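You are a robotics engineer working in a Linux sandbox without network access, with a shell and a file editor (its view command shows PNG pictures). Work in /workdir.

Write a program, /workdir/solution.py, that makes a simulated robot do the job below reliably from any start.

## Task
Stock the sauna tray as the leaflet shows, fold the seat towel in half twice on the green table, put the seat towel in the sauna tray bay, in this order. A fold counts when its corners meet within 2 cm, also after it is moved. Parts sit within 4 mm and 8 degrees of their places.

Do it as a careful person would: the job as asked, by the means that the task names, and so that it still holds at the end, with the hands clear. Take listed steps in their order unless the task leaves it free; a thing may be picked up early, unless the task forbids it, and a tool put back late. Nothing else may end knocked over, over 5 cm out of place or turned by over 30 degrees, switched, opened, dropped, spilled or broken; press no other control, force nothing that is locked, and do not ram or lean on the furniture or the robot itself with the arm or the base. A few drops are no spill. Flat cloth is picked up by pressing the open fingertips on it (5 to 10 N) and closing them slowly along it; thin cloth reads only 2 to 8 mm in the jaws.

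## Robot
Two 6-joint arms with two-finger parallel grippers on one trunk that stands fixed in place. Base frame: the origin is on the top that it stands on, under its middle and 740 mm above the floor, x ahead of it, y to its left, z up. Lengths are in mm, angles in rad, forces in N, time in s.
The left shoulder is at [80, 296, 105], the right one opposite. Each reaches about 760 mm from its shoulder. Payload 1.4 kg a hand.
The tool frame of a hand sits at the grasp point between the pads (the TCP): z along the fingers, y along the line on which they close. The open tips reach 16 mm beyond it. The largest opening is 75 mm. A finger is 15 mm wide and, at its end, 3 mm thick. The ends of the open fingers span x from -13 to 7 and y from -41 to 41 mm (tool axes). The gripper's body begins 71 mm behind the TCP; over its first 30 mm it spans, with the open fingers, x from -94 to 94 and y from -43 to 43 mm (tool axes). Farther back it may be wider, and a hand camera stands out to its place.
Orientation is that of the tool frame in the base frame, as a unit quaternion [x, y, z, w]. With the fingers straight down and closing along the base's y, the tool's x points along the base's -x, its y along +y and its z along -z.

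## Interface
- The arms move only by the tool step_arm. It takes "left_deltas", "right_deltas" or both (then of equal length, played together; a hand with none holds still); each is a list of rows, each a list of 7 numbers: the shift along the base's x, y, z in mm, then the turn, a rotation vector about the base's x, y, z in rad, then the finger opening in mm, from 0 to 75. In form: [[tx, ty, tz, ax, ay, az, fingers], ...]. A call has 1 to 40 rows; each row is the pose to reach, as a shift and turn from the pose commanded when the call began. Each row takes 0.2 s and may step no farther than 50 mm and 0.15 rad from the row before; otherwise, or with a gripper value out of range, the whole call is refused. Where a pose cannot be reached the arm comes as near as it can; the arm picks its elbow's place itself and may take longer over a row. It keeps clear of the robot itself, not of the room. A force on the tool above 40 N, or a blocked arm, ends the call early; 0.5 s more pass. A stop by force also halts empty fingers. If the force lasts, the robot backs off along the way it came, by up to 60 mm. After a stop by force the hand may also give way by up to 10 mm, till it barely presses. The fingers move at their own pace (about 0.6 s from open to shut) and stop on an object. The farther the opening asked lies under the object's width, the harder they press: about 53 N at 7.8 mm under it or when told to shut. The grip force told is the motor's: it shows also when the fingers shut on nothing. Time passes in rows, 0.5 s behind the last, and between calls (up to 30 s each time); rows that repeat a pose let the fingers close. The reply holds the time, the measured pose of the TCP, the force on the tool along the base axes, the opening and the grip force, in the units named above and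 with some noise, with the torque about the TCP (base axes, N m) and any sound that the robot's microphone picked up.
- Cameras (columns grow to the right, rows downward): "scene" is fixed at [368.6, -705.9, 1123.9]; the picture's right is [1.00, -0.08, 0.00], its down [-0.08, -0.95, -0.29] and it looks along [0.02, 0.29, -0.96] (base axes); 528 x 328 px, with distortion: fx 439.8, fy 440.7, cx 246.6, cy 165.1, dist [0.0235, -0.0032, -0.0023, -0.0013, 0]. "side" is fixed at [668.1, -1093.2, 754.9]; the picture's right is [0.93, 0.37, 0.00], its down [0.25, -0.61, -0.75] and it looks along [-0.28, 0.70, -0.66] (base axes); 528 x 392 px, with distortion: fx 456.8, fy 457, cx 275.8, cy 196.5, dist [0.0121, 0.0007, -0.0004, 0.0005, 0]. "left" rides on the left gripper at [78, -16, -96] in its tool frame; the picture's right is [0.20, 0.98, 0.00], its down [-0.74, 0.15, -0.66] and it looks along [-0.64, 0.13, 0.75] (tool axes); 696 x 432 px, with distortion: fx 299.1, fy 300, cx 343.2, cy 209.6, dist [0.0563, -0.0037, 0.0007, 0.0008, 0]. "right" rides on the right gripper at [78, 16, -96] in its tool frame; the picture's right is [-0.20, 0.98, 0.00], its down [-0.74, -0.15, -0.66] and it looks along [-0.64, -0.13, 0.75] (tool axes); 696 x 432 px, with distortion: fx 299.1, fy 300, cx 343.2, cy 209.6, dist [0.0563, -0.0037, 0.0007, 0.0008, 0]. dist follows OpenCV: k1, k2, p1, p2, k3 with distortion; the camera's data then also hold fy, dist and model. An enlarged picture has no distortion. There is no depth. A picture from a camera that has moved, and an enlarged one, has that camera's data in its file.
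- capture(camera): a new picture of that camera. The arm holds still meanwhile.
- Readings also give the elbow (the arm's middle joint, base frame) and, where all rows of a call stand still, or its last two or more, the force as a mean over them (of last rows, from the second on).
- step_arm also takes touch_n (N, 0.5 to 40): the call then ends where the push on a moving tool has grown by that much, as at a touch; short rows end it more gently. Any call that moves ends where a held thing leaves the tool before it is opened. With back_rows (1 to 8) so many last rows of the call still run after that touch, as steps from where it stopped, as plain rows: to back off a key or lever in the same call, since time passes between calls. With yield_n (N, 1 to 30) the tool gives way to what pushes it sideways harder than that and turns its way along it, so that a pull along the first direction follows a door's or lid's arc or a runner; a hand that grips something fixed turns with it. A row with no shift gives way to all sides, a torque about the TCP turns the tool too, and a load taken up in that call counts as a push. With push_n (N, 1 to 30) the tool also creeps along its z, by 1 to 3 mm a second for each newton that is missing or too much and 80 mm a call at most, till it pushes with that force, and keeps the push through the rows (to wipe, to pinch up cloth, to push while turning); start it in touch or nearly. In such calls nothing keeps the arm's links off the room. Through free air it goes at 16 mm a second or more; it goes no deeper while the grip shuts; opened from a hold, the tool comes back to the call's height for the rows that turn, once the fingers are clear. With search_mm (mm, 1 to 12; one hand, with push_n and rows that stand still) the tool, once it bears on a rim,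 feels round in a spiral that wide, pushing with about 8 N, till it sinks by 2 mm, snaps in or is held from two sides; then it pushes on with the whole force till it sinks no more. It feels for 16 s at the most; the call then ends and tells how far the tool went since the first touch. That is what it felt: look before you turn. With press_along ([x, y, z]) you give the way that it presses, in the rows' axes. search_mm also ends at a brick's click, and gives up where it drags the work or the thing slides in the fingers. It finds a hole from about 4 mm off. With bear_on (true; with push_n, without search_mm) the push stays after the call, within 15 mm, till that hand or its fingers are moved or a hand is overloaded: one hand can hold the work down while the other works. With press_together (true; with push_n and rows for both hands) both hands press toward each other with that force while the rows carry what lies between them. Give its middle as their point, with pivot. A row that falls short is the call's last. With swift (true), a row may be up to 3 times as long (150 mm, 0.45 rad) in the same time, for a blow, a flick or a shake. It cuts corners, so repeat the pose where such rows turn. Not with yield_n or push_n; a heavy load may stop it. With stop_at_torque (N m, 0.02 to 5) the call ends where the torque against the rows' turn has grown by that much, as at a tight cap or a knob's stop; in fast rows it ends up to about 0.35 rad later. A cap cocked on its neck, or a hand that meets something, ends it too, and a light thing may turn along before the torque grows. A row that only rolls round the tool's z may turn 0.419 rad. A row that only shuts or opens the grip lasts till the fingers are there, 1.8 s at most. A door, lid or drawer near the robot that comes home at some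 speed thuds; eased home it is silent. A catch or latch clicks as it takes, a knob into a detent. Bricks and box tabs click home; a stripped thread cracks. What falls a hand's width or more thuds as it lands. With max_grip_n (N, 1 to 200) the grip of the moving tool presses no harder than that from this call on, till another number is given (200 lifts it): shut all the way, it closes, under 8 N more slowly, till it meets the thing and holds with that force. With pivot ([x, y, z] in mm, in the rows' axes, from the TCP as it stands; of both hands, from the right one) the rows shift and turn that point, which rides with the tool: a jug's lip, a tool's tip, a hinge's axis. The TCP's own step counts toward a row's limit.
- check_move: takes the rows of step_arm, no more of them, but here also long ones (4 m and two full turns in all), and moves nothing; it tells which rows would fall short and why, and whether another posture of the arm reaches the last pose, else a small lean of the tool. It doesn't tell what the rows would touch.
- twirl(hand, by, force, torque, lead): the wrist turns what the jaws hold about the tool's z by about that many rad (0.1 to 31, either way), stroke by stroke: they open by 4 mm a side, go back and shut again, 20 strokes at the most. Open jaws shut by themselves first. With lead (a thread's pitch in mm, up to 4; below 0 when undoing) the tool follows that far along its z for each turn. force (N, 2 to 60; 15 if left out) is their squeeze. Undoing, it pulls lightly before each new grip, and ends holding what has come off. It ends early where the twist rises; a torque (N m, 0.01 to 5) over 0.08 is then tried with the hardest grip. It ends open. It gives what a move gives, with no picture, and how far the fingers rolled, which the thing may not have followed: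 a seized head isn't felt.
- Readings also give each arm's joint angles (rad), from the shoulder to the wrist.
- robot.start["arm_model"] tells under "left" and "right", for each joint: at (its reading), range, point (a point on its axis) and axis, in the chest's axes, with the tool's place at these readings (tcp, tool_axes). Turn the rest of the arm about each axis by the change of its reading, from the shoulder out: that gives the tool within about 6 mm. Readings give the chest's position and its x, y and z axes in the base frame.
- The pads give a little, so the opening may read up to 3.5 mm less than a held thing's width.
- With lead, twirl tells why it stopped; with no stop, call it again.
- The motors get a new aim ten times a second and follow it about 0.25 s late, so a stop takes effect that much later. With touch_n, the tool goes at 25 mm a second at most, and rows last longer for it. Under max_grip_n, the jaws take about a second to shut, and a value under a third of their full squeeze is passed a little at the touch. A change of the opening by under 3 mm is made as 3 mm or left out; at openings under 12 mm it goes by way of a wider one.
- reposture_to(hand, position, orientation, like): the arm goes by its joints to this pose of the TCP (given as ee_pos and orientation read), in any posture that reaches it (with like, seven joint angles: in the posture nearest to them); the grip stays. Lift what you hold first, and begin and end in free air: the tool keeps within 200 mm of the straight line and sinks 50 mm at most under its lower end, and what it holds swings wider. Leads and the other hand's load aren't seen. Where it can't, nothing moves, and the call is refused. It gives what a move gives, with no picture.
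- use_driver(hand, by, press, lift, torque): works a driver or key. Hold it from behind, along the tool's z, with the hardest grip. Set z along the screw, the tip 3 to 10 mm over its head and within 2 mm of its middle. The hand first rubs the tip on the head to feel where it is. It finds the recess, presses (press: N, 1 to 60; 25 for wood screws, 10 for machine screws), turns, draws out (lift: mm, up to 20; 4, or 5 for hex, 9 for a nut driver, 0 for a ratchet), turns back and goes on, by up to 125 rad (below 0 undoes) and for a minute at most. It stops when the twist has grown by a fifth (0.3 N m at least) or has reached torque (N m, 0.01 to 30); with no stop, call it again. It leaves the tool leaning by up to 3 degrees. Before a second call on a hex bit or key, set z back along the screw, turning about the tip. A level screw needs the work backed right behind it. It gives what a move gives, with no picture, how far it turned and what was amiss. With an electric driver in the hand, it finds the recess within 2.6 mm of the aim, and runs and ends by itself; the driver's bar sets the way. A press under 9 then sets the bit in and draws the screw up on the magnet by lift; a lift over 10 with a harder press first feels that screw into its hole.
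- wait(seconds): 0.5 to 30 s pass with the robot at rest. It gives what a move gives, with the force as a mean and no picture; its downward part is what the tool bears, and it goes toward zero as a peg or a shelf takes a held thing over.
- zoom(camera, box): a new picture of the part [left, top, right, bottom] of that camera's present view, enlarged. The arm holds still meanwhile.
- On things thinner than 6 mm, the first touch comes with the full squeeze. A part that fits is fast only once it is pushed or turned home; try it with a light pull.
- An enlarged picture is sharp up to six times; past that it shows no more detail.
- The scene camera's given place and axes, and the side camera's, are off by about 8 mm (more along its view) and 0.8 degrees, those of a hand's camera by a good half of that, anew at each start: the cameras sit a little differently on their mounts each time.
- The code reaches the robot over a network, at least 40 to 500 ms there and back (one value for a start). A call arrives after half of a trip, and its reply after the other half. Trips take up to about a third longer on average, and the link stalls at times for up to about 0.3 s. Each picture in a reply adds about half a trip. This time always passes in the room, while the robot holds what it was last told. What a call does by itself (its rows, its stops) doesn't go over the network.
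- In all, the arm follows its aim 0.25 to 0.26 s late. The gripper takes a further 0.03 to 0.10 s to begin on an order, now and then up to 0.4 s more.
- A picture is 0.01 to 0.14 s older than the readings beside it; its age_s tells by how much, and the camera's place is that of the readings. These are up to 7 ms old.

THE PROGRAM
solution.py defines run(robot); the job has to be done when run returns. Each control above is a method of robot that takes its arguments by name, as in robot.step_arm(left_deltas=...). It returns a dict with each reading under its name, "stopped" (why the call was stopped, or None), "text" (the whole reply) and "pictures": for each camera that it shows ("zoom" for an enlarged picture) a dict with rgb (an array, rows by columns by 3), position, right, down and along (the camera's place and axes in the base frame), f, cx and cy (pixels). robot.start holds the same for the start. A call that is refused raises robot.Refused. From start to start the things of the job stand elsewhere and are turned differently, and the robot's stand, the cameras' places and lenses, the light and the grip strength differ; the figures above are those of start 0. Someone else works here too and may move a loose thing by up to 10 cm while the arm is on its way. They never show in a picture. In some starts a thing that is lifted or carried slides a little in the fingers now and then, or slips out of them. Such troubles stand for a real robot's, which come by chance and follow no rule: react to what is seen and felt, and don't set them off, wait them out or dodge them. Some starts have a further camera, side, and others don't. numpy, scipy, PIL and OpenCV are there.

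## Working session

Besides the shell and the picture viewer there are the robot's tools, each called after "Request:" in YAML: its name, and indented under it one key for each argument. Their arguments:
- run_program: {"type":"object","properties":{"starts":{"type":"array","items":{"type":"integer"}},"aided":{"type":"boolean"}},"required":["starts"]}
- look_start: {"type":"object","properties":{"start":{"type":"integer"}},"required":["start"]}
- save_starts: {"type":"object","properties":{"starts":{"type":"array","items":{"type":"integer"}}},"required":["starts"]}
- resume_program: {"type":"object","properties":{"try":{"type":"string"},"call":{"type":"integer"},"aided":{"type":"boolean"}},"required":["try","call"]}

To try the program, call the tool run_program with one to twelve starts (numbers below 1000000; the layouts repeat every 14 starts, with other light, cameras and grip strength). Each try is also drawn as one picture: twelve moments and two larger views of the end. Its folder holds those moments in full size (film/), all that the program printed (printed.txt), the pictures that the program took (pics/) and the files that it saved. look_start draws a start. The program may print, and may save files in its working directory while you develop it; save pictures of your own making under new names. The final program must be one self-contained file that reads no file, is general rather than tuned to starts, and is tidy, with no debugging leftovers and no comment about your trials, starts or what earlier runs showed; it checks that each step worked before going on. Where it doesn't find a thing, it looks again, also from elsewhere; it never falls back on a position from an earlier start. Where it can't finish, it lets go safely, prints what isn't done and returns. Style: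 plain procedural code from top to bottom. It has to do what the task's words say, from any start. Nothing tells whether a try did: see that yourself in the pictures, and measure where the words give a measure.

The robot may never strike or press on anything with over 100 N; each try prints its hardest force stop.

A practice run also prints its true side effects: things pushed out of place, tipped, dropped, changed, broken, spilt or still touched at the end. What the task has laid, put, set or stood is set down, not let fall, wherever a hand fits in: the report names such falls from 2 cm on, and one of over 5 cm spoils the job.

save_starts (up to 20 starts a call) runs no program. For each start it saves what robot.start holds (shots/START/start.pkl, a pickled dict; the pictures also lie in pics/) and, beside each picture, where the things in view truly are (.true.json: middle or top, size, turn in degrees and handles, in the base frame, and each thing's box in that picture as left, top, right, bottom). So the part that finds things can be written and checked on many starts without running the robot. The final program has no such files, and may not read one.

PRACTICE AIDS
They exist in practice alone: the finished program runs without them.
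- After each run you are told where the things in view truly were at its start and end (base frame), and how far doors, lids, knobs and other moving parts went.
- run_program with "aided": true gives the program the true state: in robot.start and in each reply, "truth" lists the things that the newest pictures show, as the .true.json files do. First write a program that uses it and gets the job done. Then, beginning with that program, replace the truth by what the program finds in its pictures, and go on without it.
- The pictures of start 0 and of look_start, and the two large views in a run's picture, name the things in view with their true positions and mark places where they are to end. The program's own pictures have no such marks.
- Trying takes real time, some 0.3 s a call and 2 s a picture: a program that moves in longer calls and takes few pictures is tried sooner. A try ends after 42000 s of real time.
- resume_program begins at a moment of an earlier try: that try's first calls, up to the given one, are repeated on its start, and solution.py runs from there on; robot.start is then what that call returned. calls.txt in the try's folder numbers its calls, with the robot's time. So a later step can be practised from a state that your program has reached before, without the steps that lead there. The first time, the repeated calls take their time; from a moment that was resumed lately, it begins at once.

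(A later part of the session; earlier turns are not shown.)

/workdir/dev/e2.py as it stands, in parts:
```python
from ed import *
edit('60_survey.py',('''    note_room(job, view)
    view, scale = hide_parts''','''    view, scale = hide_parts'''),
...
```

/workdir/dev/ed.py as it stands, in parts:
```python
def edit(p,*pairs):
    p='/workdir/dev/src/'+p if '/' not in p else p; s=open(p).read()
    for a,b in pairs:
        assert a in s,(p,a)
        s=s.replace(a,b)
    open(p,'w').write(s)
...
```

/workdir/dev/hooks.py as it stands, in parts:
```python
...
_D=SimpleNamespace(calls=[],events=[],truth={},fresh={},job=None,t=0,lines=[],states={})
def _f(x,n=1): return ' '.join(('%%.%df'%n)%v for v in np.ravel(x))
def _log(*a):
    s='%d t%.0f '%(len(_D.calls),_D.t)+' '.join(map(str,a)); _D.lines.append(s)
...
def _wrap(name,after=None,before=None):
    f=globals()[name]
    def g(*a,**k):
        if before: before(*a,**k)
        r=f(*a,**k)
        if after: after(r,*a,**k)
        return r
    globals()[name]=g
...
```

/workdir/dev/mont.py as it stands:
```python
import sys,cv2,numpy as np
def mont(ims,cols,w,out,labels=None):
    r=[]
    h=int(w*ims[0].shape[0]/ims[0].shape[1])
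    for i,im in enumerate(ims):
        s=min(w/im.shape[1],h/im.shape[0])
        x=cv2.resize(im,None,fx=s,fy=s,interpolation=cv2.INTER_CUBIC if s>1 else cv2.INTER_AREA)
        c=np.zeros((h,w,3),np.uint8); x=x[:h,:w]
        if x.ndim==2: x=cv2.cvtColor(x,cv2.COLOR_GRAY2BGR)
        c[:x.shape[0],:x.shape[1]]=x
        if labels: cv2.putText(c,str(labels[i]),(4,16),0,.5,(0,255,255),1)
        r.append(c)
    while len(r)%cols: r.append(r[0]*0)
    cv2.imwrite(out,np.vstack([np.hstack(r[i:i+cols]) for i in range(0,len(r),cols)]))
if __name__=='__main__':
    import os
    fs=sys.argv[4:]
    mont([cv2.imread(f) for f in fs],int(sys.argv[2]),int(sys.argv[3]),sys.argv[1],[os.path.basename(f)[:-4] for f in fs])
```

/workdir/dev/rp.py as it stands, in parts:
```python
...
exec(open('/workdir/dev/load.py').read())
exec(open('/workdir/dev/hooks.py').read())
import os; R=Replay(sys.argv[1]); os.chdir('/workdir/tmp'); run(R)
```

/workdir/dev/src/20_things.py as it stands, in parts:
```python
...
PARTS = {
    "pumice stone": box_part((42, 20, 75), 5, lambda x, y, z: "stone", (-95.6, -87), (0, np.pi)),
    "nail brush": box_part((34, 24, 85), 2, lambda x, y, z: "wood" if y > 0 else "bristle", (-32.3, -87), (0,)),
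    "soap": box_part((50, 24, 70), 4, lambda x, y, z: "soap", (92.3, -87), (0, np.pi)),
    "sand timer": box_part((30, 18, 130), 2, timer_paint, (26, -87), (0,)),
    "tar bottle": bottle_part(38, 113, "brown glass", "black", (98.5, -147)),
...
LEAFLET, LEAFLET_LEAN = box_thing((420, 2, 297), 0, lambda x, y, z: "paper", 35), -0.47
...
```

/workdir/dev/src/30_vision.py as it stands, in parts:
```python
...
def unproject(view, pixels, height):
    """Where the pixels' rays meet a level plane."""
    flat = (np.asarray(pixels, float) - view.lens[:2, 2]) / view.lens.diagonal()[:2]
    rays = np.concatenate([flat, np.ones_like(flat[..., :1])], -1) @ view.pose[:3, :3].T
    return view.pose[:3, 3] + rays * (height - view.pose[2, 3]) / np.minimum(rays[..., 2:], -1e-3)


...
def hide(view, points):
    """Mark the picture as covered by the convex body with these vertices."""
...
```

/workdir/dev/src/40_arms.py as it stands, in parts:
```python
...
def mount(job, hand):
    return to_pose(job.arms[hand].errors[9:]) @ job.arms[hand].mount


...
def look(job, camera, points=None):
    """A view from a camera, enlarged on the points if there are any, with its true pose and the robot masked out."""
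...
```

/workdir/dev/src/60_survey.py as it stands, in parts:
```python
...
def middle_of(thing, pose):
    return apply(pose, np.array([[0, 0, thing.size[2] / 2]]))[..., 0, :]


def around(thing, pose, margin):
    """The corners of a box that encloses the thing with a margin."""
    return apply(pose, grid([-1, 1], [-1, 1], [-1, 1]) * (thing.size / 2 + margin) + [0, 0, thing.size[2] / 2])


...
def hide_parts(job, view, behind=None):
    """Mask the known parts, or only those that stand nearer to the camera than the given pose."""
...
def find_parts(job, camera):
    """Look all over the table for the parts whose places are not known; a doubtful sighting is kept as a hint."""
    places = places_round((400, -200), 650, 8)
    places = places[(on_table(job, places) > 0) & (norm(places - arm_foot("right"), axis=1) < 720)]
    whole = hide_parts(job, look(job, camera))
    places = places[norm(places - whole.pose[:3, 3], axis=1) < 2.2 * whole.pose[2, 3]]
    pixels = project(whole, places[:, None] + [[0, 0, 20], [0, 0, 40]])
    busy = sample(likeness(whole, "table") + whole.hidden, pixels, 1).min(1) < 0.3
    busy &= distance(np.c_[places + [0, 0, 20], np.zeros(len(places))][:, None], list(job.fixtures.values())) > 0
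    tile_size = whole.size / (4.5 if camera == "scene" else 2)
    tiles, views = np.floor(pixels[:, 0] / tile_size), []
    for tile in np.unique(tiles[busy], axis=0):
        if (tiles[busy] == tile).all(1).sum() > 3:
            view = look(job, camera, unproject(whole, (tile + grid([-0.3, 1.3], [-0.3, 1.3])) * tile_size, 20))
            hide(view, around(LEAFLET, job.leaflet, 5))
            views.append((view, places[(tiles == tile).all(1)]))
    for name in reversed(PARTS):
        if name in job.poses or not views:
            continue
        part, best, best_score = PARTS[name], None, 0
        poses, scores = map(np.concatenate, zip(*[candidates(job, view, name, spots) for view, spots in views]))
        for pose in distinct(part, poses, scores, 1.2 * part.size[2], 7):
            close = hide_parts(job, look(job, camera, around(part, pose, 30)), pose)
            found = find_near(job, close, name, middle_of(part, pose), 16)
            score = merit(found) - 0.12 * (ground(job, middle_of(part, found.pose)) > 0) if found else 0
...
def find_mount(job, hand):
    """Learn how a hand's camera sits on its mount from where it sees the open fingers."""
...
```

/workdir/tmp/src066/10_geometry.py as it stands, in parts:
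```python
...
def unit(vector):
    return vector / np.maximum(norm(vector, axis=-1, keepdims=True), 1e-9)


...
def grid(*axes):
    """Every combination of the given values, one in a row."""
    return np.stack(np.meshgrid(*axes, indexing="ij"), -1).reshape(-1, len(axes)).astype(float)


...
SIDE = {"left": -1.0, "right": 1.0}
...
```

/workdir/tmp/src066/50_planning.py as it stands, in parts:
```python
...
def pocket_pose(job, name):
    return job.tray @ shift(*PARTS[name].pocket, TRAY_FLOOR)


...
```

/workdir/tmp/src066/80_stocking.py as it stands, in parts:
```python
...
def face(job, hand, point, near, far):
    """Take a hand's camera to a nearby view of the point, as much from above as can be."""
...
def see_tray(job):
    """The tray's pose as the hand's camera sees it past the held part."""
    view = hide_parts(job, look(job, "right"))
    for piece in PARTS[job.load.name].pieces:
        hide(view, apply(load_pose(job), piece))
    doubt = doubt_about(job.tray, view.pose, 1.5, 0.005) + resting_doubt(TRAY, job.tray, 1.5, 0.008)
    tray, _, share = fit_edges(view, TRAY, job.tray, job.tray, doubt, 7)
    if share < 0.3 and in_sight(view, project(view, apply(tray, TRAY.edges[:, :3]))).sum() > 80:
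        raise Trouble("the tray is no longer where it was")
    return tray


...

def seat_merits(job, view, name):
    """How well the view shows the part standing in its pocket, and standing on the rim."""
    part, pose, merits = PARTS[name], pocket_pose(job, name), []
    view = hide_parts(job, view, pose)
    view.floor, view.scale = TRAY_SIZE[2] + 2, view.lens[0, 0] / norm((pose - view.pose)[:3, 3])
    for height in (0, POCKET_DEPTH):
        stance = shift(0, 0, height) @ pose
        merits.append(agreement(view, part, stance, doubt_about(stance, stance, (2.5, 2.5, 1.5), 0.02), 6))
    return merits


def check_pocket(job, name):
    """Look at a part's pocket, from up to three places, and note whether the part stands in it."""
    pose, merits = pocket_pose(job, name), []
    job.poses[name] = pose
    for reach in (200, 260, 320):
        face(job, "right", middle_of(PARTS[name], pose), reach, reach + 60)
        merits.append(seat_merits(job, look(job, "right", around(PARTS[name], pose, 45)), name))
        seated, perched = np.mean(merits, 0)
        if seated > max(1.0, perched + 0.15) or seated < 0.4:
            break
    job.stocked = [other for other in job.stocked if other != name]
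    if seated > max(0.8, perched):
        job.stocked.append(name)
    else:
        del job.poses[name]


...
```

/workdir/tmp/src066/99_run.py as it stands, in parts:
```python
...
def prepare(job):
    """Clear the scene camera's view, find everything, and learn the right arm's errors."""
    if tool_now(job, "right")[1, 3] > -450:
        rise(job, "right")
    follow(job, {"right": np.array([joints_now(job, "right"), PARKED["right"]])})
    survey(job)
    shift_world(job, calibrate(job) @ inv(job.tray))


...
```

```bash
cd /workdir && cat dev/xlib.py dev/build.sh dev/sum.sh dev/ed.py; sed -n 1,200p dev/hooks.py
```

```text
def _zoom(job,hand): look(job,hand,tool_now(job,hand)[:3,3]+grid([-55,55],[-55,55],[-25,10]))
def _aided(): return 'seat towel' in _D.truth
def _near(job,h,label):
    _zoom(job,h); t=_D.fresh.get('seat towel')
    if t:
        c=apply(inv(tool_now(job,h)),np.array(t['own_corners'])); i=np.where(norm(c,axis=1)<70)[0]
        _log(label,h,i,' | '.join(_f(x,0) for x in c[i]),'gap',gap(job,h))
def _grips(job,*a):
    if holds_cloth(job,'right'): _near(job,'right','GRIP')
_wrap('let_down',before=_grips)
_wrap('pinch',lambda r,job,p:_near(job,p.hand,'TOOK'))
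def _report(job,label,frame):
    t=_D.fresh.get('seat towel')
    if not t: return
    C=np.array(t['own_corners']); c=(C-C.mean(0))@frame[:3,:3]; c[:,2]=C[:,2]; c=c[np.argsort(c[:,2])]
    if label=='fold1':
        c=c[np.argsort(c[:,0])]; _log('STACK',label,'top-bottom near',_f((c[1]-c[0])*np.sign(c[1,2]-c[0,2]),0),'far',_f((c[3]-c[2])*np.sign(c[3,2]-c[2,2]),0))
    else: _log('STACK',label,' | '.join(_f(x,0) for x in c),'max %.0f'%norm(c[:,None,:2]-c[:,:2],axis=2).max())
def _after_inspect(r,job):
    layers=2*job.folds
    near,far=r; _log('SIDES',_f([norm(far[h].point-near[h].point) for h in SIDE]+[span(near),span(far)],0)); _report(job,'fold%d'%(layers//2),job.bench)
    if layers==4: _peek(job,at=(390,-100,0),size=130)
_wrap('inspect_fold',_after_inspect)
def _after_stow(job,*a): _peek(job,at=(540,-460,0),size=180); _report(job,'bay',job.tray)
_wrap('check_bay',before=_after_stow)
_wrap('choose_pinches',lambda r,job,e:_log('CHOSE',{p.hand:_f(p.tip.point[:2],0) for p in r}))
_wrap('nearby_tip',lambda r,*a:(_log('CLOSER'),_after_corner(r,None)))
_wrap('stretch',lambda r,job:_log('STRETCH %.0f'%(2*r)))

_persist=persist
def persist(job,step,tries): return _persist(job,step,min(tries,4))

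def _auto(robot):
    """Find the try and call that this run resumes."""
    import glob,os
    for d in sorted(glob.glob('/workdir/runs/*/rec.pkl'))[::-1]:
        name=d.split('/')[-2]
        if name[:3]<'066': break
        if not any(abs(float(l.split()[1][1:])-robot.start['t'])<40 and ' '.join('%.0f'%v for v in robot.start['right_ee_pos'])[:3] in l for l in open(d[:-7]+'log.txt') if ' step ' in l): continue
        rec=_pk.load(open(d,'rb'))
        if rec['calls'][0][0]=='old': continue
        best=min(((sum(norm(np.subtract(c[2][k],robot.start[k])) for k in ('left_ee_pos','right_ee_pos','t')),i+1) for i,c in enumerate(rec['calls']) if 'left_ee_pos' in c[2]))
        if best[0]<12:
            del rec; _print('resuming',name,best); return _resume(robot,name,best[1])
    raise SystemError('no match')
#!/bin/sh
# build.sh [extra files]: sources + hooks + extras -> solution.py
cd /workdir; cat dev/src/*.py dev/hooks.py "$@" > solution.py; python -c "import ast;ast.parse(open('solution.py').read())"
#!/bin/sh
for f in /workdir/runs/$1_start*/log.txt; do echo "== $f"; grep -E "${2:-TIP|relay|CRASH|SAY|END|seated.*False}" $f | grep -v "  step" | cut -c1-${3:-150}; done
def edit(p,*pairs):
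    p='/workdir/dev/src/'+p if '/' not in p else p; s=open(p).read()
    for a,b in pairs:
        assert a in s,(p,a)
        s=s.replace(a,b)
    open(p,'w').write(s)
def swap(p,start,end,new):
    p='/workdir/dev/src/'+p; s=open(p).read()
    a=s.index(start); b=s.index(end,a+1) if end else len(s)
    open(p,'w').write(s[:a]+new+s[b:])


# ================= dev hooks
import pickle as _pk, time as _tm, traceback as _tb, functools as _ft
_NAMES={'pumice stone':'pumice stone','nail brush':'nail brush','soap':'tar soap bar','sand timer':'sauna sand timer','tar bottle':'tar shampoo bottle','birch bottle':'birch scent bottle','honey bottle':'sauna honey bottle','lotion bottle':'lotion bottle'}
_D=SimpleNamespace(calls=[],events=[],truth={},fresh={},job=None,t=0,lines=[],states={})
def _f(x,n=1): return ' '.join(('%%.%df'%n)%v for v in np.ravel(x))
def _log(*a):
    s='%d t%.0f '%(len(_D.calls),_D.t)+' '.join(map(str,a)); _D.lines.append(s)
def _trim():
    try:
        import ctypes; ctypes.CDLL(None).malloc_trim(0)
    except Exception: pass
class _Robot:
    def __init__(s,robot): s.robot=robot; s.start=robot.start; s.Refused=robot.Refused
    def __getattr__(s,name):
        def call(**kw):
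            _trim()
            r=getattr(s.robot,name)(**kw)
            keep={k:v for k,v in r.items() if k!='pictures'}
            keep['pictures']={c:{k:v for k,v in p.items() if k!='rgb'} for c,p in (r.get('pictures') or {}).items()}
            _D.calls.append((name,kw,keep)); _D.t=r.get('t',_D.t)
            if r.get('truth') is not None and r.get('pictures'):
                _D.fresh={t['name']:t for t in r['truth']}; _D.truth.update(_D.fresh)
            if name=='step_arm':
                opts={k:v for k,v in kw.items() if 'deltas' not in k and k!='press_along'}
                for h in SIDE:
                    if h+'_deltas' in kw:
                        _log('  step',h[0],len(kw[h+'_deltas']),'d',_f(kw[h+'_deltas'][-1][:3]),'at',_f(r[h+'_ee_pos'],0),'F',_f(r[h+'_force'],0),'gap',r[h+'_finger_gap'],r[h+'_grasp_force'],opts or '',(r['stopped'] or '')[:90])
            return r
        return call
def _name(thing): return 'tray' if thing is TRAY else 'leaflet' if thing is LEAFLET else [n for n,p in PARTS.items() if p is thing][0]
def _wrap(name,after=None,before=None):
    f=globals()[name]
    def g(*a,**k):
        if before: before(*a,**k)
        r=f(*a,**k)
        if after: after(r,*a,**k)
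        return r
    globals()[name]=g
def _after_look(v,job,camera,points=None): v.call=len(_D.calls); v.camera=camera; _D.events.append(('look',v.call,camera,v.pose.copy(),v.scale,np.packbits(v.hidden)))
def _after_locate(r,view,thing,expected,doubt):
    n=_name(thing); t=_D.fresh.get(_NAMES.get(n,'sauna tray' if n=='tray' else '')); err=''
    if t: err='err '+_f(middle_of(thing,r.pose)-t['centre'])
    d=to_vector(inv(expected)@r.pose)
    _D.events.append(('locate',view.call,n,expected,doubt,r,np.packbits(view.hidden),view.floor))
    _log('  locate',view.call,view.camera,n,'col %.2f share %.2f'%(r.colour,r.share),'moved',_f(d[:3]),'|',_f(np.degrees(d[3:])),err)
_wrap('look',_after_look); _wrap('locate',_after_locate)
_wrap('fit_edges',lambda r,view,thing,*a: setattr(_D,'share',r[2]))
def _after_fit(r,job,s,hand='right'): _log(' fit','share %.2f'%_D.share,hand,r[1],len(s),_f(np.degrees(job.arms[hand].errors[:6])),'|',_f(job.arms[hand].errors[6:12]),'tray',_f(r[0][:2,3]))
_wrap('fit_arm',_after_fit)
def _after_plan(p,job,name):
    G=p.grasp; _log('PLAN',p.name,'pocket' if p.pocket else 'relay','%.0f t%d h%d w%d'%(p.score,np.degrees(np.arctan2(-G[2,0],-G[2,2])),G[2,3],p.width))
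_wrap('plan_step',_after_plan)
def _after_tray(r,job):
    _D.events.append(('tray',len(_D.calls),r)); name=job.load and job.load.name
    if name: _log(' tray',_f((r-job.tray)[:3,3]),'foot',_f((inv(r@shift(*PARTS[name].pocket,30))@load_pose(job))[:3,3]),'tilt',_f(np.degrees(to_vector(inv(r)@load_pose(job))[3:])))
_wrap('see_tray',_after_tray)
def _before_held(job,*a,**k): _D.held=job.load.held.copy()
def _after_held(view,job,*a,**k):
    view=SimpleNamespace(call=len(_D.calls))
    name=job.load.name; pose=load_pose(job); t=_D.fresh.get(_NAMES[name]); d=to_vector(job.load.held@inv(_D.held))
    _D.events.append(('locate',view.call,name,tool_now(job,'right')@_D.held,None,SimpleNamespace(pose=pose)))
    _log('  held',view.call,name,'moved',_f(d[:3]),'|',_f(np.degrees(d[3:])),'err',_f(middle_of(PARTS[name],pose)-t['centre']) if t else '')
_wrap('see_load',_after_held,_before_held)
_D.tip=None
def _before_tip(job,seat,side): _D.tip=job.tray@seat; _D.trace=[]; _D.held0=job.load.held.copy()
def _after_tip(r,job,seat,side):
    _log('TIP',job.load.name,_f(side[:2]),'depth %.1f'%r,'dz %.1f'%((load_pose(job)-tool_now(job,'right')@_D.held0)[2,3]),'|'.join(_D.trace[-4:])); _D.tip=None
_wrap('tip_in',_after_tip,_before_tip)
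def _after_play(r,job,*a,**k):
    if _D.tip is not None and job.load: _D.trace.append(_f((inv(_D.tip)@load_pose(job))[:3,3]*[1,1,-1]+[0,0,25],0)+' F%.0f'%job.reading['right_force'][2]+('*' if r else ''))
_wrap('play',_after_play)
_wrap('seat_merits',lambda r,job,view,name:_log('seated',name,_f(r,2)))
_print=print
def print(*a): _log('SAY',*a); _print(*a)
def _snap(label):
    def f(job,*a,**k):
        _log(label.upper(),*[x for x in a if isinstance(x,str)])
        _D.states[len(_D.calls),label]=_pk.dumps({k:v for k,v in vars(job).items() if k not in('robot','cameras','reading')})
    return f
for _n in ('survey','calibrate','stock','look_over','take','set_down','insert','let_go','find_parts','recover'): _wrap(_n,before=_snap(_n))
_wrap('match_arms',lambda r,job,s:_log('match',r,_f(np.degrees(job.arms['left'].errors[:6])),'|',_f(job.arms['left'].errors[6:12])))
def _towel():
    t=_D.fresh.get('seat towel')
    return 'TRUE '+' | '.join(_f(c,0) for c in t['own_corners'])+' open %s'%t.get('lies_open') if t and 'own_corners' in t else ''
def _after_outline(edge,job,views,*a):
    hand=' '.join('%s%d'%(v.camera[0],v.call) for v in views)
    _D.events.append(('outline',len(_D.calls),edge)); _log(' outline',hand,len(edge),_towel())
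_wrap('towel_outline',_after_outline)
def _after_corner(c,edge,*a):
    _D.events.append(('corner',len(_D.calls),c)); t=_D.fresh.get('seat towel'); err=''
    if t and 'own_corners' in t:
        d=c.point-np.array(t['own_corners']); i=norm(d,axis=1).argmin(); err='true#%d err %s'%(i,_f(d[i]))
    _log(' corner',_f(c.point[:2],0),'square' if c.square else 'BLUNT','%.0f'%np.degrees(np.arccos(c.edges[0]@c.edges[1])),'runs',c.runs,err)
_wrap('farthest',_after_corner); _wrap('tips_of',lambda r,e:[_after_corner(c,e) for c in r[:6]])
def _peek(job,label='',at=(290,-20,0),size=330):
    look(job,'scene',grid([at[0]-size,at[0]+size],[at[1]-size,at[1]+size],[0])); _log('PEEK',label,_towel())
for _n in ('pinch','release','take_tip','place_frames','spread','stretch','lay_out','let_down','first_fold','second_fold','smooth_fold','inspect_fold','stow','fold_towel','prepare_desk','free_hands'):
    if _n in globals(): _wrap(_n,before=_snap(_n))
_wrap('pinch',lambda r,job,p:_log('PINCHED',p.hand,gap(job,p.hand),_f((tool_now(job,p.hand)-p.poses[-1])[:3,3]),'yaw %.0f'%np.degrees(heading(p.poses[-1][:3,1])-np.pi/2),'lean %.0f'%np.degrees(np.arccos(min(1,-p.poses[-1][2,2])))))
_wrap('begin',lambda job,robot: setattr(_D,'job',job))
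def _resume(robot,folder,n):
    rec=_pk.load(open('/workdir/runs/'+folder+'/rec.pkl','rb'))
    key=[k for k in rec['states'] if k[0]<=n][-1]
    job=SimpleNamespace(**_pk.loads(rec['states'][key])); job.robot=robot; _D.job=job
    _D.calls+=[('old',{},{'pictures':{}})]*n; _D.states[n,'resume']=rec['states'][key]
    job.cameras={c:make_view(robot.capture(camera=c)['pictures'][c]) for c in ('scene','left','right')}
    job.reading=robot.wait(seconds=0.5)
    for h in SIDE: job.arms[h].opening=0 if job.reading[h+'_grasp_force']>10 else min(75,job.reading[h+'_finger_gap'])
    return job
_run0=run
def run(robot):
    t0=_tm.process_time()
    try: globals().get("_main",_run0)(_Robot(robot))
    except Exception:
        _log('CRASH',' < '.join(l.strip().replace('File "solution.py", line ','') for l in _tb.format_exc().split('\n')[::-1] if l and (', line' in l or l[0]!=' ') and ' in g' not in l)); _print(_tb.format_exc().strip().split('\n')[-1])
    _log('END cpu %.0f rss %d'%(_tm.process_time()-t0,__import__('resource').getrusage(0).ru_maxrss/1024),len(_D.job.stocked)); _print(_D.lines[-1])
    open('log.txt','w').write('\n'.join(_D.lines)+'\n')
    _pk.dump({'start':{k:v for k,v in robot.start.items() if k!='pictures'},'calls':_D.calls,'events':_D.events,'states':_D.states},open('rec.pkl','wb'))
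```

```bash
cd /workdir/dev && cat > /tmp/e.py <<'EOF'
from ed import *
edit('99_run.py',('''    """Clear the scene camera's view, find everything, and learn the right arm's errors."""
''','''    """Clear the scene camera's view, find everything, and learn the right arm's errors."""
    for hand in SIDE:
        find_mount(job, hand)
'''))
edit('60_survey.py',('''            view = look(job, camera, unproject(whole, (tile + grid([-0.3, 1.3], [-0.3, 1.3])) * tile_size, 20))
            hide(view, around(LEAFLET, job.leaflet, 5))
            views.append((view, places[(tiles == tile).all(1)]))
''','''            spots, rays = places[(tiles == tile).all(1)], unproject(whole, (tile + grid([-0.3, 1.3], [-0.3, 1.3])) * tile_size, 20) - eye
            view = look(job, camera, eye + unit(rays) * norm(spots.mean(0) - eye))
            hide(view, around(LEAFLET, job.leaflet, 5))
            views.append((view, spots))
'''),('''    places = places[norm(places - whole.pose[:3, 3], axis=1) < 2.2 * whole.pose[2, 3]]
''','''    eye = whole.pose[:3, 3]
    places = places[norm(places - eye, axis=1) < 2.2 * eye[2]]
'''))
edit('80_stocking.py',('''    """The tray's pose as the hand's camera sees it past the held part."""
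    view = hide_parts(job, look(job, "right"))
    for piece in PARTS[job.load.name].pieces:
''','''    """The tray's pose as the hand's camera sees it, past any part that it holds."""
    view = hide_parts(job, look(job, "right"))
    for piece in PARTS[job.load.name].pieces if job.load else []:
'''),('''def seat_merits(job, view, name):
    """How well the view shows the part standing in its pocket, and standing on the rim."""
    part, pose, merits = PARTS[name], pocket_pose(job, name), []
    view = hide_parts(job, view, pose)
''','''def seat_merits(job, name, tray):
    """How well the hand's camera shows the part standing in its pocket of a tray with this pose, and standing on the rim."""
    part, pose, merits = PARTS[name], tray @ inv(job.tray) @ job.poses[name], []
    view = hide_parts(job, look(job, "right", around(part, pose, 45)), job.poses[name])
'''),('''    pose, merits = pocket_pose(job, name), []
    job.poses[name] = pose
    for reach in (200, 260, 320):
        face(job, "right", middle_of(PARTS[name], pose), reach, reach + 60)
        merits.append(seat_merits(job, look(job, "right", around(PARTS[name], pose, 45)), name))
''','''    job.poses[name], merits = pocket_pose(job, name), []
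    for reach in (200, 260, 320):
        face(job, "right", middle_of(PARTS[name], job.poses[name]), reach, reach + 60)
        merits.append(seat_merits(job, name, job.tray))
        if max(merits[-1]) < 1.0:
            merits[-1] = np.maximum(merits[-1], seat_merits(job, name, see_tray(job)))
'''))
edit('/workdir/dev/hooks.py',("_wrap('seat_merits',lambda r,job,view,name:","_wrap('seat_merits',lambda r,job,name,tray:"),
("_wrap('begin',","_wrap('find_mount',lambda r,job,h:_log('MOUNT',h,'share %.2f'%_D.share,_f(job.arms[h].mount[:3,3])))\n_wrap('begin',"))
EOF
python /tmp/e.py 2>&1 || (cp /tmp/e.py e_tmp.py; python e_tmp.py; rm e_tmp.py); cd ..; sed -n '/PLACE_FRAMES/,$p' runs/066_start142/log.txt | grep -v -E " corner" | grep -n -E "SAY|STACK|SIDES|SECOND|FIRST|would meet|PINCHED" | cut -c1-220 | head -50
```

```text
Traceback (most recent call last):
  File "/tmp/e.py", line 1, in <module>
    from ed import *
ModuleNotFoundError: No module named 'ed'
37:321 t548 PINCHED left 2.9 3.7 0.3 -1.8 yaw -170 lean 9
53:333 t567 PINCHED right 2.7 -1.8 0.8 -2.0 yaw -10 lean 9
90:353 t611 FIRST_FOLD
102:361 t626 PINCHED left 2.4 1.0 2.5 -1.1 yaw -138 lean 9
118:373 t645 PINCHED right 2.5 -0.3 2.8 -3.8 yaw -75 lean 9
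138:385 t669 SAY Trying again: the arms would meet.
196:417 t740 PINCHED left 0.0 -0.6 2.9 0.1 yaw -23 lean 9
212:429 t755 PINCHED left 4.6 -0.4 4.0 -0.2 yaw -23 lean 9
230:443 t778 PINCHED right 3.4 1.0 -0.9 -2.0 yaw 64 lean 11
281:475 t849 PINCHED left 2.2 1.7 1.9 4.5 yaw -55 lean 9
297:487 t869 PINCHED right 0.0 -0.3 -1.7 3.1 yaw 63 lean 9
315:501 t887 PINCHED right 0.1 2.4 -2.4 6.2 yaw 63 lean 9
333:515 t906 PINCHED right 2.2 4.0 -2.3 6.2 yaw 63 lean 9
390:550 t979 PINCHED left 3.6 -1.0 3.4 -4.0 yaw -27 lean 9
405:561 t998 PINCHED right 3.9 4.3 -1.5 -3.1 yaw 42 lean 11
463:597 t1075 PINCHED left 4.8 1.4 1.9 1.5 yaw -89 lean 9
478:608 t1094 PINCHED right 3.9 -0.8 -0.2 -1.6 yaw -15 lean 9
530:641 t1169 PINCHED left 2.5 2.0 3.1 -3.6 yaw -112 lean 9
547:654 t1189 PINCHED right 5.7 -1.3 0.2 -0.5 yaw -22 lean 9
605:690 t1268 PINCHED left 2.5 2.2 1.8 1.9 yaw -127 lean 9
620:701 t1287 PINCHED right 2.4 -1.7 0.6 3.9 yaw -33 lean 9
673:736 t1363 PINCHED left 2.5 -0.6 1.7 -0.5 yaw -51 lean 9
690:749 t1384 PINCHED right 3.4 2.9 -1.1 -0.2 yaw 65 lean 11
725:765 t1417 SAY Trying again: the towel would not lie flat.
759:784 t1460 PINCHED left 2.2 -1.6 -1.2 -0.7 yaw 63 lean 9
775:796 t1480 PINCHED right 2.7 0.2 4.2 -4.2 yaw -68 lean 9
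834:832 t1560 PINCHED left 2.4 -0.5 2.7 0.9 yaw -110 lean 9
851:845 t1583 PINCHED right 4.2 8.0 3.6 0.7 yaw 88 lean 30
901:876 t1657 PINCHED left 2.8 0.5 3.3 -0.3 yaw -106 lean 9
917:888 t1676 PINCHED right 4.1 -3.6 0.2 -2.1 yaw -16 lean 9
965:918 t1744 PINCHED left 2.5 0.6 2.0 -1.7 yaw -105 lean 9
981:930 t1762 PINCHED right 2.9 -1.1 0.9 -3.6 yaw -9 lean 9
1012:947 t1800 FIRST_FOLD
1026:957 t1817 PINCHED left 2.8 2.8 2.8 -0.6 yaw -119 lean 9
1040:967 t1833 PINCHED right 2.7 -5.3 1.0 -3.4 yaw -56 lean 9
1075:989 t1874 SIDES 340 337 196 200
1076:989 t1874 STACK fold1 top-bottom near 4 -3 15 far 0 0 9
1077:989 t1874 SECOND_FOLD
1099:1006 t1904 PINCHED right 7.0 4.7 -1.1 -1.4 yaw -212 lean 18
1105:1010 t1910 SAY Trying again: the left arm fell short of its goal.
1124:1018 t1929 SIDES 337 330 193 200
1125:1018 t1929 STACK fold1 top-bottom near 77 108 6 far 0 -1 8
1126:1018 t1929 SECOND_FOLD
1146:1033 t1957 PINCHED right 3.1 -7.0 -17.5 -2.0 yaw -212 lean 19
1168:1044 t1983 SAY Stopped because the left arm fell short of its goal. Not done: the towel is not folded twice; the towel is not laid in the bay.
```

```bash
cd /workdir && cat dev/src/50_planning.py dev/src/15_body.py
```

```text
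# ---------------------------------------------------------------- keeping clear

# The robot lets its arms come no closer to each other than this.
ARM_GAP = 17


def solid(pose, size, radius=0.0):
    """A box with rounded upright edges that stands on the pose."""
    return SimpleNamespace(inverse=inv(pose @ shift(0, 0, size[2] / 2)).astype(np.float32),
                           half=np.float32(size) / 2, radius=np.float32(radius))


def part_solid(name, pose):
    part = PARTS[name]
    return solid(pose, part.size, part.size[0] / 2 if part.round else 2)


def pocket_pose(job, name):
    return job.tray @ shift(*PARTS[name].pocket, TRAY_FLOOR)


def tray_solids(job):
    """The block with the pockets and the three walls of the bay."""
    width, depth, top = TRAY_SIZE
    wall, block = (width - BAY_SIZE[0]) / 2, depth / 2 + BAY_MIDDLE[1] - BAY_SIZE[1] / 2
    boxes = [(0, (block - depth) / 2, width, block), (0, (depth - wall) / 2, width, wall),
             ((width - wall) / 2, 0, wall, depth), ((wall - width) / 2, 0, wall, depth)]
    return [solid(job.tray @ shift(x, y, 0), (*size, top)) for x, y, *size in boxes]


def ground(job, points):
    """The height of table, bay or pocket block under the points."""
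    flat = (points[..., :2] - job.tray[:2, 3]) @ job.tray[:2, :2]
    in_bay = (abs(flat - BAY_MIDDLE) < np.array(BAY_SIZE) / 2).all(-1)
    return np.where(in_bay, TRAY_FLOOR, TRAY_SIZE[2] * (abs(flat) < np.array(TRAY_SIZE[:2]) / 2).all(-1))


def solids_but(job, *names):
    """The room, the tray, the towel and the parts, without the named ones. A lost part may be in its pocket."""
    lying = [name for name in PARTS if not job.load or name != job.load.name]
    things = {name: part_solid(name, job.poses.get(name, pocket_pose(job, name))) for name in lying}
    things.update(job.fixtures, towel=job.towel)
    return [thing for name, thing in things.items() if thing and name not in names] + tray_solids(job)


def distance(balls, solids):
    """How far each set of spheres stays from the solids."""
    centres = balls[..., :3].reshape(-1, 3).astype(np.float32)
    nearest = np.full(len(centres), 200, np.float32)
    for thing in solids:
        x, y, z = abs(thing.inverse[:3, :3] @ centres.T + thing.inverse[:3, 3:]) - thing.half[:, None]
        x, y = x + thing.radius, y + thing.radius
        flat = np.sqrt(np.maximum(x, 0) ** 2 + np.maximum(y, 0) ** 2) + np.minimum(np.maximum(x, y), 0) - thing.radius
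        outside = np.sqrt(np.maximum(flat, 0) ** 2 + np.maximum(z, 0) ** 2)
        nearest = np.minimum(nearest, outside + np.minimum(np.maximum(flat, z), 0))
    return (nearest.reshape(balls.shape[:-1]) - balls[..., 3]).min(-1)


def apart(balls, others):
    """How far each set of spheres stays from another."""
    balls, others = np.float32(balls), np.float32(others)
    a, b = balls[..., :3], others[..., :3]
    squares = (a ** 2).sum(-1)[..., None] + (b ** 2).sum(-1)[..., None, :] - 2 * a @ np.swapaxes(b, -1, -2)
    return (np.sqrt(np.maximum(squares, 0)) - balls[..., 3:] - others[..., None, :, 3]).min((-1, -2))


def own_clearance(job, hand, q, opening, solids, load=None):
    """How far the arm and its load (spheres in the tool's frame) stay from solids and itself; and all its spheres."""
    upper, fore, wrist, tool = true_links(job, hand, np.nan_to_num(q))
    fingers = moved(tool, np.vstack(hand_spheres(hand, opening) + ([] if load is None else [load])))
    base = moved(upper, LINK_SPHERES[0])
    arm = np.concatenate([fingers, moved(fore, LINK_SPHERES[1]), moved(wrist, LINK_SPHERES[2])], -2)
    return np.min([distance(arm, solids), 2 * distance(base[..., 1:, :], solids),
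                   apart(fingers, base[..., LINK_SPHERES[0][:, 2] < 180, :]) - 2,
                   apart(fingers, moved(shift(*arm_foot(hand)), FOOT_SPHERES)) + 3,
                   400 * joint_room(q)], 0), np.concatenate([arm, base], -2)


def clearance(job, hand, q, opening, solids, load=None):
    """How far the arm and its load stay from everything, in each posture."""
    other, rooms = np.vstack(body_now(job, OTHER[hand])[4:]), []
    for block in np.array_split(q.reshape(-1, 6), q.size // 3000 + 1):
        room, whole = own_clearance(job, hand, block, opening, solids, load)
        floor = np.minimum(ground(job, whole[:, 0]), TRAY_FLOOR)
        bulk = whole[:, (whole[:1, :, 3] > 14).any(0) | (np.arange(whole.shape[1]) % 7 == 0)]
        rooms.append(np.min([room, (whole[..., 2] - whole[..., 3]).min(-1) + 6 - floor, apart(bulk, other) - ARM_GAP], 0))
    return np.concatenate(rooms).reshape(q.shape[:-1])


def stations(path):
    """Postures along a joint path, closer together near its ends, and about how far the tool has gone at each."""
    along = 350 * np.r_[0, np.cumsum(norm(np.diff(path, axis=0) * [1, 1, 1, 0.7, 0.7, 0.4], axis=1))] + np.linspace(0, 1, len(path))
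    near = np.minimum([0, 4, 10, 19, 32], along[-1] * np.arange(5) / 26)
    at = np.r_[near, np.linspace(near[-1], along[-1] - near[-1], 22)[1:-1], along[-1] - near[::-1]]
    return np.c_[np.stack([np.interp(at, along, joint) for joint in path.T], 1), at]


def route(job, hand, start, goal, opening, solids, load=None):
    """A joint path that bends round whatever stands between two postures."""
    share = np.linspace(0, 1, 41)
    line = start + np.sin(share[:, None] * np.pi / 2) ** 2 * (goal - start)
    bends = np.sin(np.pi * np.outer(share, [1, 2, 3]))
    ends = clearance(job, hand, line[[0, -1]], opening, solids, load)
    if ends[1] < -3:
        raise Trouble(f"no room for the {hand} arm at its goal")
    rng, best = np.random.default_rng(0), np.zeros((3, 6))
    for attempt, spread in enumerate([0, 0.06, 0.12, 0.08, 0.04, 0.03] + [0.3, 0.15, 0.08, 0.04] * 5):
        weights = best * rng.uniform(0.7, 1, (50 if spread else 1, 1, 1))
        weights += spread * rng.normal(size=weights.shape) * [[1], [0.5], [0.3]]
        weights[0] = best
        paths = np.array([stations(path) for path in line + bends @ weights])
        paths, gone = paths[..., :6], paths[..., 6]
        wanted = np.minimum(np.minimum(ends[0] + 0.25 * gone, ends[1] + 0.25 * (gone[:, -1:] - gone)), 28)
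        room = clearance(job, hand, paths, opening, solids, load)
        lack = np.maximum(wanted - room, 0) + 3 * np.maximum(np.minimum(wanted, 8) - room, 0)
        tool = true_links(job, hand, paths)[3][..., :3, 3]
        risk = np.maximum(tool[..., 2] - 320, 0) / 10 + (0 if load is None else np.maximum(40 - on_table(job, tool), 0) / 5)
        i = ((lack ** 2 + risk ** 2).sum(1) + 300 * (weights ** 2).sum((1, 2))).argmin()
        best, enough = weights[i], 25 if attempt == 0 else 6 if attempt == 25 else 16
        if (attempt == 0 or attempt % 4 == 1 < attempt) and (room[i] > np.minimum(wanted[i] - 4, enough)).all():
            if clearance(job, hand, paced({hand: paths[i]}, 8)[hand], opening, solids, load).min() > min(*ends, 8) - 2.5:
                return paths[i]
    raise Trouble(f"no free way for the {hand} arm")


def travel(job, hand, goal, opening=None, load=None):
    """Take the arm to a posture; an opening is made on the way."""
    wide = max(gap(job, hand), opening or 0)
    path = route(job, hand, joints_now(job, hand), goal, wide, solids_but(job), load)
    follow(job, {hand: path}, 33, None if opening is None else {hand: opening})


def outlook(cameras, points):
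    """How well hand cameras see the points: all of them past the shut fingers, and from steeply above."""
    x, y, z = np.moveaxis(apply(inv(cameras), points), -1, 0)
    free = np.minimum.reduce([1.05 * z - abs(x), y + 0.66 * z, np.maximum(abs(x) - 0.12 * z, 0) - 0.1 * z - y])
    seen = np.minimum(free / 60, 0.3)
    return seen.mean(1) + seen.min(1) + unit(cameras[:, None, :3, 3] - points)[..., 2].mean(1)


def viewpoints(job, hand, point, near, far, spread=None):
    """Postures in which the hand is well clear and its camera sees a point past the fingers.

    With points that are spread round it, only those that overlook them well are given, the best first.
    """
    low, high, count = [-0.7, -0.6, -1.1, near, -0.3, -0.5], [0.7, 1.0, 1.1, far, 0.3, -0.2], 2500
    if spread is not None:
        low, high, count = [-0.7, -0.6, -1.9, near, -0.65, -0.45], [0.7, 1.2, 1.9, far, 0.65, -0.1], 20000
    yaw, tilt, roll, reach, column, row = np.random.default_rng(1).uniform(low, high, (count, 6)).T
    tools = tool_at(np.zeros((count, 3)), heading(point - arm_foot(hand)) + yaw, tilt, roll)
    sight_line = reach[:, None] * unit(np.c_[column, row, np.ones(count)])
    tools[:, :3, 3] = point - apply(tools @ mount(job, hand), sight_line[:, None])[:, 0]
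    q = joints_for(job, hand, tools)
    usable = (joint_room(q) > 0.1) & (q[:, 1] > -0.6) & (tools[:, 2, 3] > 140)
    q = q[usable]
    if spread is not None:
        q = q[np.argsort(-outlook(tools[usable] @ mount(job, hand), spread))[:600]]
    room = clearance(job, hand, q, 75, solids_but(job))
    q = q[room > np.clip(room.max(initial=0) - 8, 10, 35)]
    if not len(q):
        raise Trouble(f"the {hand} camera can't get a view")
    return q


def nearest(postures, q):
    return postures[abs(postures - q).max(1).argmin()]


def spheres(start, end, count):
    """Rows of centre and radius along a line."""
    return np.linspace(start, end, count, dtype=float)


def moved(T, balls):
    centres = apply(T, balls[:, :3])
    return np.concatenate([centres, np.broadcast_to(balls[:, 3:], centres.shape[:-1] + (1,))], -1)


def hand_spheres(hand, opening):
    """The convex pieces of a hand in its tool frame, each as rows of centre and radius."""
    slices = [(14, -8, 2, 3), (4, -16, 3, 3), (-8, -27, 5, 4), (-22, -39, 7, 4), (-38, -56, 10, 4), (-55, -82, 13, 4)]
    finger = [spheres((7 - r, opening / 2 + r, z, r), (back + r, opening / 2 + r, z, r), n) for z, back, r, n in slices]
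    fingers = [np.vstack(rows) * [1, side, 1, 1] for side in (-1, 1) for rows in (finger[:4], finger[3:])]
    rail = np.c_[grid(np.linspace(-82, -7, 4), np.linspace(-31, 31, 4), [-82]), np.full(16, 15)]
    motor = np.vstack([spheres((-44, 0, -112, 32), (-44, 0, -170, 38), 4), spheres((-80, -14, -108, 17), (-80, 14, -108, 17), 2)])
    camera = np.array([[86, 17 * SIDE[hand], -110, 20.0]])
    return fingers + [rail, motor, camera, spheres((-10, 0, -125, 8), (75, 14 * SIDE[hand], -122, 8), 7)]


# Upper arm, forearm and wrist in their own frames, and the foot that they stand on.
LINK_SPHERES = [np.vstack([[0, 0, 0, 54], np.c_[grid([0], [-14, 14], np.linspace(38, UPPER_ARM, 7)), np.full(14, 33)]]),
                np.vstack([spheres((0, 0, 0, 45), (60, 0, 60, 42), 3), spheres((100, 0, 60, 38), (245, 0, 60, 40), 5)]),
                np.vstack([spheres((0, 0, 0, 40), (65, 0, -WRIST_DROP, 40), 4), [[25, 0, -WRIST_DROP, 38]]])]
FOOT_SPHERES = spheres((0, 0, -75, 55), (0, 0, 0, 55), 3)
```

```bash
cd /workdir && grep -c "find_mount" dev/src/99_run.py; sed -n '/^989 t1874 SECOND_FOLD/,/^1010 t1910 SAY/p' runs/066_start142/log.txt | cut -c1-200; cat dev/load.py | head -70; cat dev/t94.py
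```

```text
1
989 t1874 SECOND_FOLD
990 t1875   step l 1 d 1.3 -0.5 -2.6 at 167 201 285 F -0 0 2 gap 44.5 0.0  
991 t1880   step r 20 d 533.5 56.2 -152.1 at 366 -500 180 F 0 -0 1 gap 75.0 0.1  
992 t1882   step r 8 d 51.6 239.0 -53.1 at 419 -260 128 F -1 -0 -0 gap 75.0 0.0  
993 t1883   step r 3 d -1.7 -0.9 -61.1 at 416 -261 67 F 1 -0 0 gap 75.0 0.0  
994 t1883  outline r994 281 TRUE 126 -132 3 | 433 -264 3 | 433 -264 12 | 128 -136 18 open 0.52
994 t1883 CLOSER
994 t1883  corner 433 -265 square 90 runs [74 48] true#2 err 0.4 -0.5 -2.0
994 t1883 TAKE_TIP right
995 t1888   step r 20 d -202.0 119.2 64.9 at 215 -144 131 F 0 0 0 gap 75.0 0.0  
996 t1890   step r 8 d -71.7 2.6 -2.4 at 143 -140 129 F 1 0 1 gap 75.0 0.0  
997 t1891   step r 3 d 0.6 -1.5 -60.1 at 143 -143 70 F 0 0 1 gap 75.0 0.0  
998 t1891  outline r998 299 TRUE 126 -132 3 | 433 -264 3 | 433 -264 12 | 128 -136 18 open 0.52
998 t1891 CLOSER
998 t1891  corner 120 -136 square 98 runs [78 78] true#0 err -5.5 -4.1 7.0
998 t1891 PINCH
999 t1894   step r 9 d 2.4 12.6 -33.4 at 144 -131 35 F 0 -1 1 gap 75.0 0.0  
1000 t1895   step r 1 d 1.5 0.4 1.0 at 145 -130 36 F -1 -1 -0 gap 75.0 0.0  
1001 t1897   step r 8 d 0.0 0.0 0.0 at 146 -129 22 F -1 0 14 gap 74.9 0.0 {'push_n': 7} 
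1002 t1898   step r 4 d 0.0 0.0 0.0 at 146 -129 22 F -1 -0 7 gap 75.0 0.1 {'push_n': 7} 
1003 t1901   step r 11 d 13.9 22.1 1.0 at 163 -108 22 F -2 -1 7 gap 13.7 3.7 {'push_n': 7} 
1004 t1902   step r 3 d 2.6 4.0 1.6 at 166 -106 23 F -1 -1 4 gap 7.8 24.5 {'max_grip_n': 200} 
1005 t1903   step r 1 d 0.0 0.0 0.0 at 167 -106 23 F -1 -2 4 gap 7.0 41.2 {'max_grip_n': 40} 
1006 t1904   step r 1 d 0.0 0.0 0.0 at 167 -106 23 F -1 -2 4 gap 7.0 41.2 {'max_grip_n': 200} 
1006 t1904 PINCHED right 7.0 4.7 -1.1 -1.4 yaw -212 lean 18
1007 t1904 TOOK right [0 3] -13 0 7 | -7 -0 -5 gap 7.0
1007 t1904 TAKE_TIP left
1008 t1909   step l 20 d 31.7 -169.0 -140.2 at 199 33 145 F -1 0 0 gap 75.0 0.0  
1009 t1910   step l 1 d -5.0 -9.1 -10.4 at 198 30 142 F 1 -1 1 gap 75.0 0.1  
1010 t1910   step l 3 d -2.9 -8.8 -67.5 at 198 30 142 F 1 -0 1 gap 75.0 0.0  
1010 t1910 SAY Trying again: the left arm fell short of its goal.
import glob,pickle,sys,json,time
sys.path.insert(0,'/workdir/dev')
for _f in sorted(glob.glob('/workdir/dev/src/*.py')): exec(compile(open(_f).read(),_f,'exec'))
from mont import mont
np.set_printoptions(precision=2,suppress=True,linewidth=170)
NAMES={'pumice stone':'pumice stone','nail brush':'nail brush','soap':'tar soap bar','sand timer':'sauna sand timer','tar bottle':'tar shampoo bottle','birch bottle':'birch scent bottle','honey bottle':'sauna honey bottle','lotion bottle':'lotion bottle'}
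TRUE_TRAY=shift(502,-502,0)@turn(2,-np.pi/4)
def true_pose(t):
    return shift(*t['centre'])@turn(2,np.radians(t['yaw']))@turn(0,-np.radians(t['tilt']))@shift(0,0,-t['size'][2]/2)
def bgr(v): return np.clip(v.rgb[:,:,::-1],0,255).astype(np.uint8).copy()
def dots(im,u,c=(0,0,255),r=1):
    for p in np.reshape(u,(-1,2)):
        if abs(p).max()<5000: cv2.circle(im,(int(p[0]*16),int(p[1]*16)),r*12,c,-1,cv2.LINE_AA,4)
def pic(r): return list(r['pictures'].values())[0]
DATA=sorted(glob.glob('/workdir/runs/009_*/log.pkl'))
def truth_job(s):
    S=pickle.load(open(f'/workdir/shots/{s}/start.pkl','rb'));tr={}
    for f in glob.glob(f'/workdir/shots/{s}/**/*.true.json',recursive=True):
        d=json.load(open(f));tr.update({t['name']:t for t in (d if isinstance(d,list) else d['things'])})
    job=SimpleNamespace(reading=S,arms={},poses={},fixtures={},tray=TRUE_TRAY,rng=np.random.default_rng(0),truth=tr)
    for h in SIDE: job.arms[h]=SimpleNamespace(errors=np.zeros(15),mount=inv(links(h,joints_now(job,h))[3])@make_view(S['pictures'][h]).pose,opening=75.)
    job.fixtures.update(trunk=solid(np.eye(4),(110,110,110),55),mast=solid(np.eye(4),(60,60,2000),30))
    for hand in SIDE: job.fixtures[hand + " foot"] = solid(shift(*arm_foot(hand)[:2], 0), (72, 230, 68))
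    job.fixtures['wall']=solid(shift(332,332,-100)@turn(2,-np.pi/4)@shift(0,200,0),(4000,400,2000))
    lf=tr.get('leaflet',{'centre':[730,-230],'yaw':-45});job.leaflet=shift(*lf['centre'][:2],0)@turn(2,np.radians(lf['yaw']))@shift(0,-96.5,0)@turn(0,LEAFLET_LEAN)
    job.fixtures['leaflet']=solid(job.leaflet@shift(0,40,-30),LEAFLET.size+[0,80,30])
    job.stocked=[];job.barred=[];job.hints=[];job.load=None;job.towel=solid(shift(*tr['seat towel']['centre'][:2],0),(190,190,55),95)
    job.table=apply(shift(375,-191,0)@turn(2,-np.pi/4),np.array([[-640,-340,0],[640,-340,0],[640,340,0],[-640,340,0.]]))[:,:2]
    for n in PARTS:
        if NAMES[n] in tr: job.poses[n]=true_pose(tr[NAMES[n]])
    return job
class Replay:
    """Gives the recorded replies of a try in order."""
    class Refused(Exception): pass
    def __init__(s,folder,at=0):
        s.folder='/workdir/runs/'+folder; s.rec=pickle.load(open(s.folder+'/rec.pkl','rb')); s.start=s.rec['start']; s.i=at
        s.files={int(f.split('/')[-1].split('_')[0]):f for f in glob.glob(s.folder+'/pics/*.png')}
        mine=[i+1 for i,c in enumerate(s.rec['calls']) if c[2]['pictures']]
        s.file=dict(zip(mine,[s.files[k] for k in sorted(s.files) if k>0][-len(mine):]))
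        s.looks={e[1]:e for e in s.rec['events'] if e[0]=='look'}
    def reply(s,n):
        r=dict(s.rec['calls'][n-1][2]); r['pictures']={c:dict(p,rgb=cv2.imread(s.file[n])[:,:,::-1]) for c,p in r['pictures'].items()}
        return r
    def __getattr__(s,name):
        def call(**kw):
            s.i+=1
            if s.i>len(s.rec['calls']) or s.rec['calls'][s.i-1][0]!=name: raise EOFError((s.i,name))
            return s.reply(s.i)
        return call
    def view(s,n):
        v=make_view(pic(s.reply(n))); e=s.looks[n]; v.pose=e[3]; v.scale=e[4]; v.call=n; v.camera=e[2]
        v.hidden=np.unpackbits(e[5])[:v.hidden.size].reshape(v.hidden.shape); return v
    def truth(s,n): return {t['name']:t for t in s.rec['calls'][n-1][2].get('truth') or []}
    def job(s,n):
        """The job as last saved at or before call n, with the readings of call n."""
        key=[k for k in s.rec['states'] if k[0]<=n][-1]
        job=SimpleNamespace(**pickle.loads(s.rec['states'][key])); job.robot=s; s.i=n
        job.reading=([s.start]+[c[2] for c in s.rec['calls'][:n] if 'left_ee_pos' in c[2]])[-1]
        for hand in SIDE: job.fixtures[hand + " foot"] = solid(shift(*arm_foot(hand)[:2], 0), (72, 230, 68))
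        k=min(s.file); job.cameras={c:make_view(pic(s.reply(i+k))) for i,c in enumerate(('scene','left','right'))}
        return job
    def overlay(s,n):
        v=s.view(n); im=bgr(v)
        for e in s.rec['events']:
            if e[0]=='locate' and e[1]==n:
                th={'tray':TRAY,'leaflet':LEAFLET,**PARTS}[e[2]]
                dots(im,project(v,apply(e[3],outline(v,th,e[3])[::3,:3])),(255,255,0))
                dots(im,project(v,apply(e[5].pose,outline(v,th,e[5].pose)[:,:3])),(0,0,255))
            if e[0]=='tray' and e[1]==n: dots(im,project(v,apply(e[2],TRAY.edges[:,:3])),(0,255,0))
        cv2.drawContours(im,cv2.findContours(v.hidden,cv2.RETR_LIST,cv2.CHAIN_APPROX_NONE)[0],-1,(255,0,255),1)
exec(open('/workdir/dev/load.py').read())
names=['f','f','f','f','rail','motor','cam','bracket','upper','fore','wrist','foot']
import re,os
def pair(job):
    b={h:np.vstack(body_now(job,h)) for h in SIDE}
    D=norm(b['left'][:,None,:3]-b['right'][:,:3],axis=2)-b['left'][:,None,3]-b['right'][:,3]
    a,c=np.unravel_index(D.argmin(),D.shape)
    cum=np.cumsum([len(p) for p in body_now(job,'left')])
    return '%.0f %s%s %s%s'%(D.min(),names[np.searchsorted(cum,a,'right')],b['left'][a].round(),names[np.searchsorted(cum,c,'right')],b['right'][c].round())
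for run,a,b in (('065_start116',462,470),('065_start122',362,370),('066_start135',428,431),('066_start142',1007,1011),('066_start142',1035,1045)):
    R=Replay(run)
    for i in range(a,b):
        n,kw,r=R.rec['calls'][i-1]
        if n=='step_arm':
            job=R.job(i); print(run,i,np.round(r['left_ee_pos']),np.round(r['right_ee_pos']),pair(job),[l[:260] for l in r['text'].split('\n') if re.search('short|near|blocked|could not|limit',l)])
```

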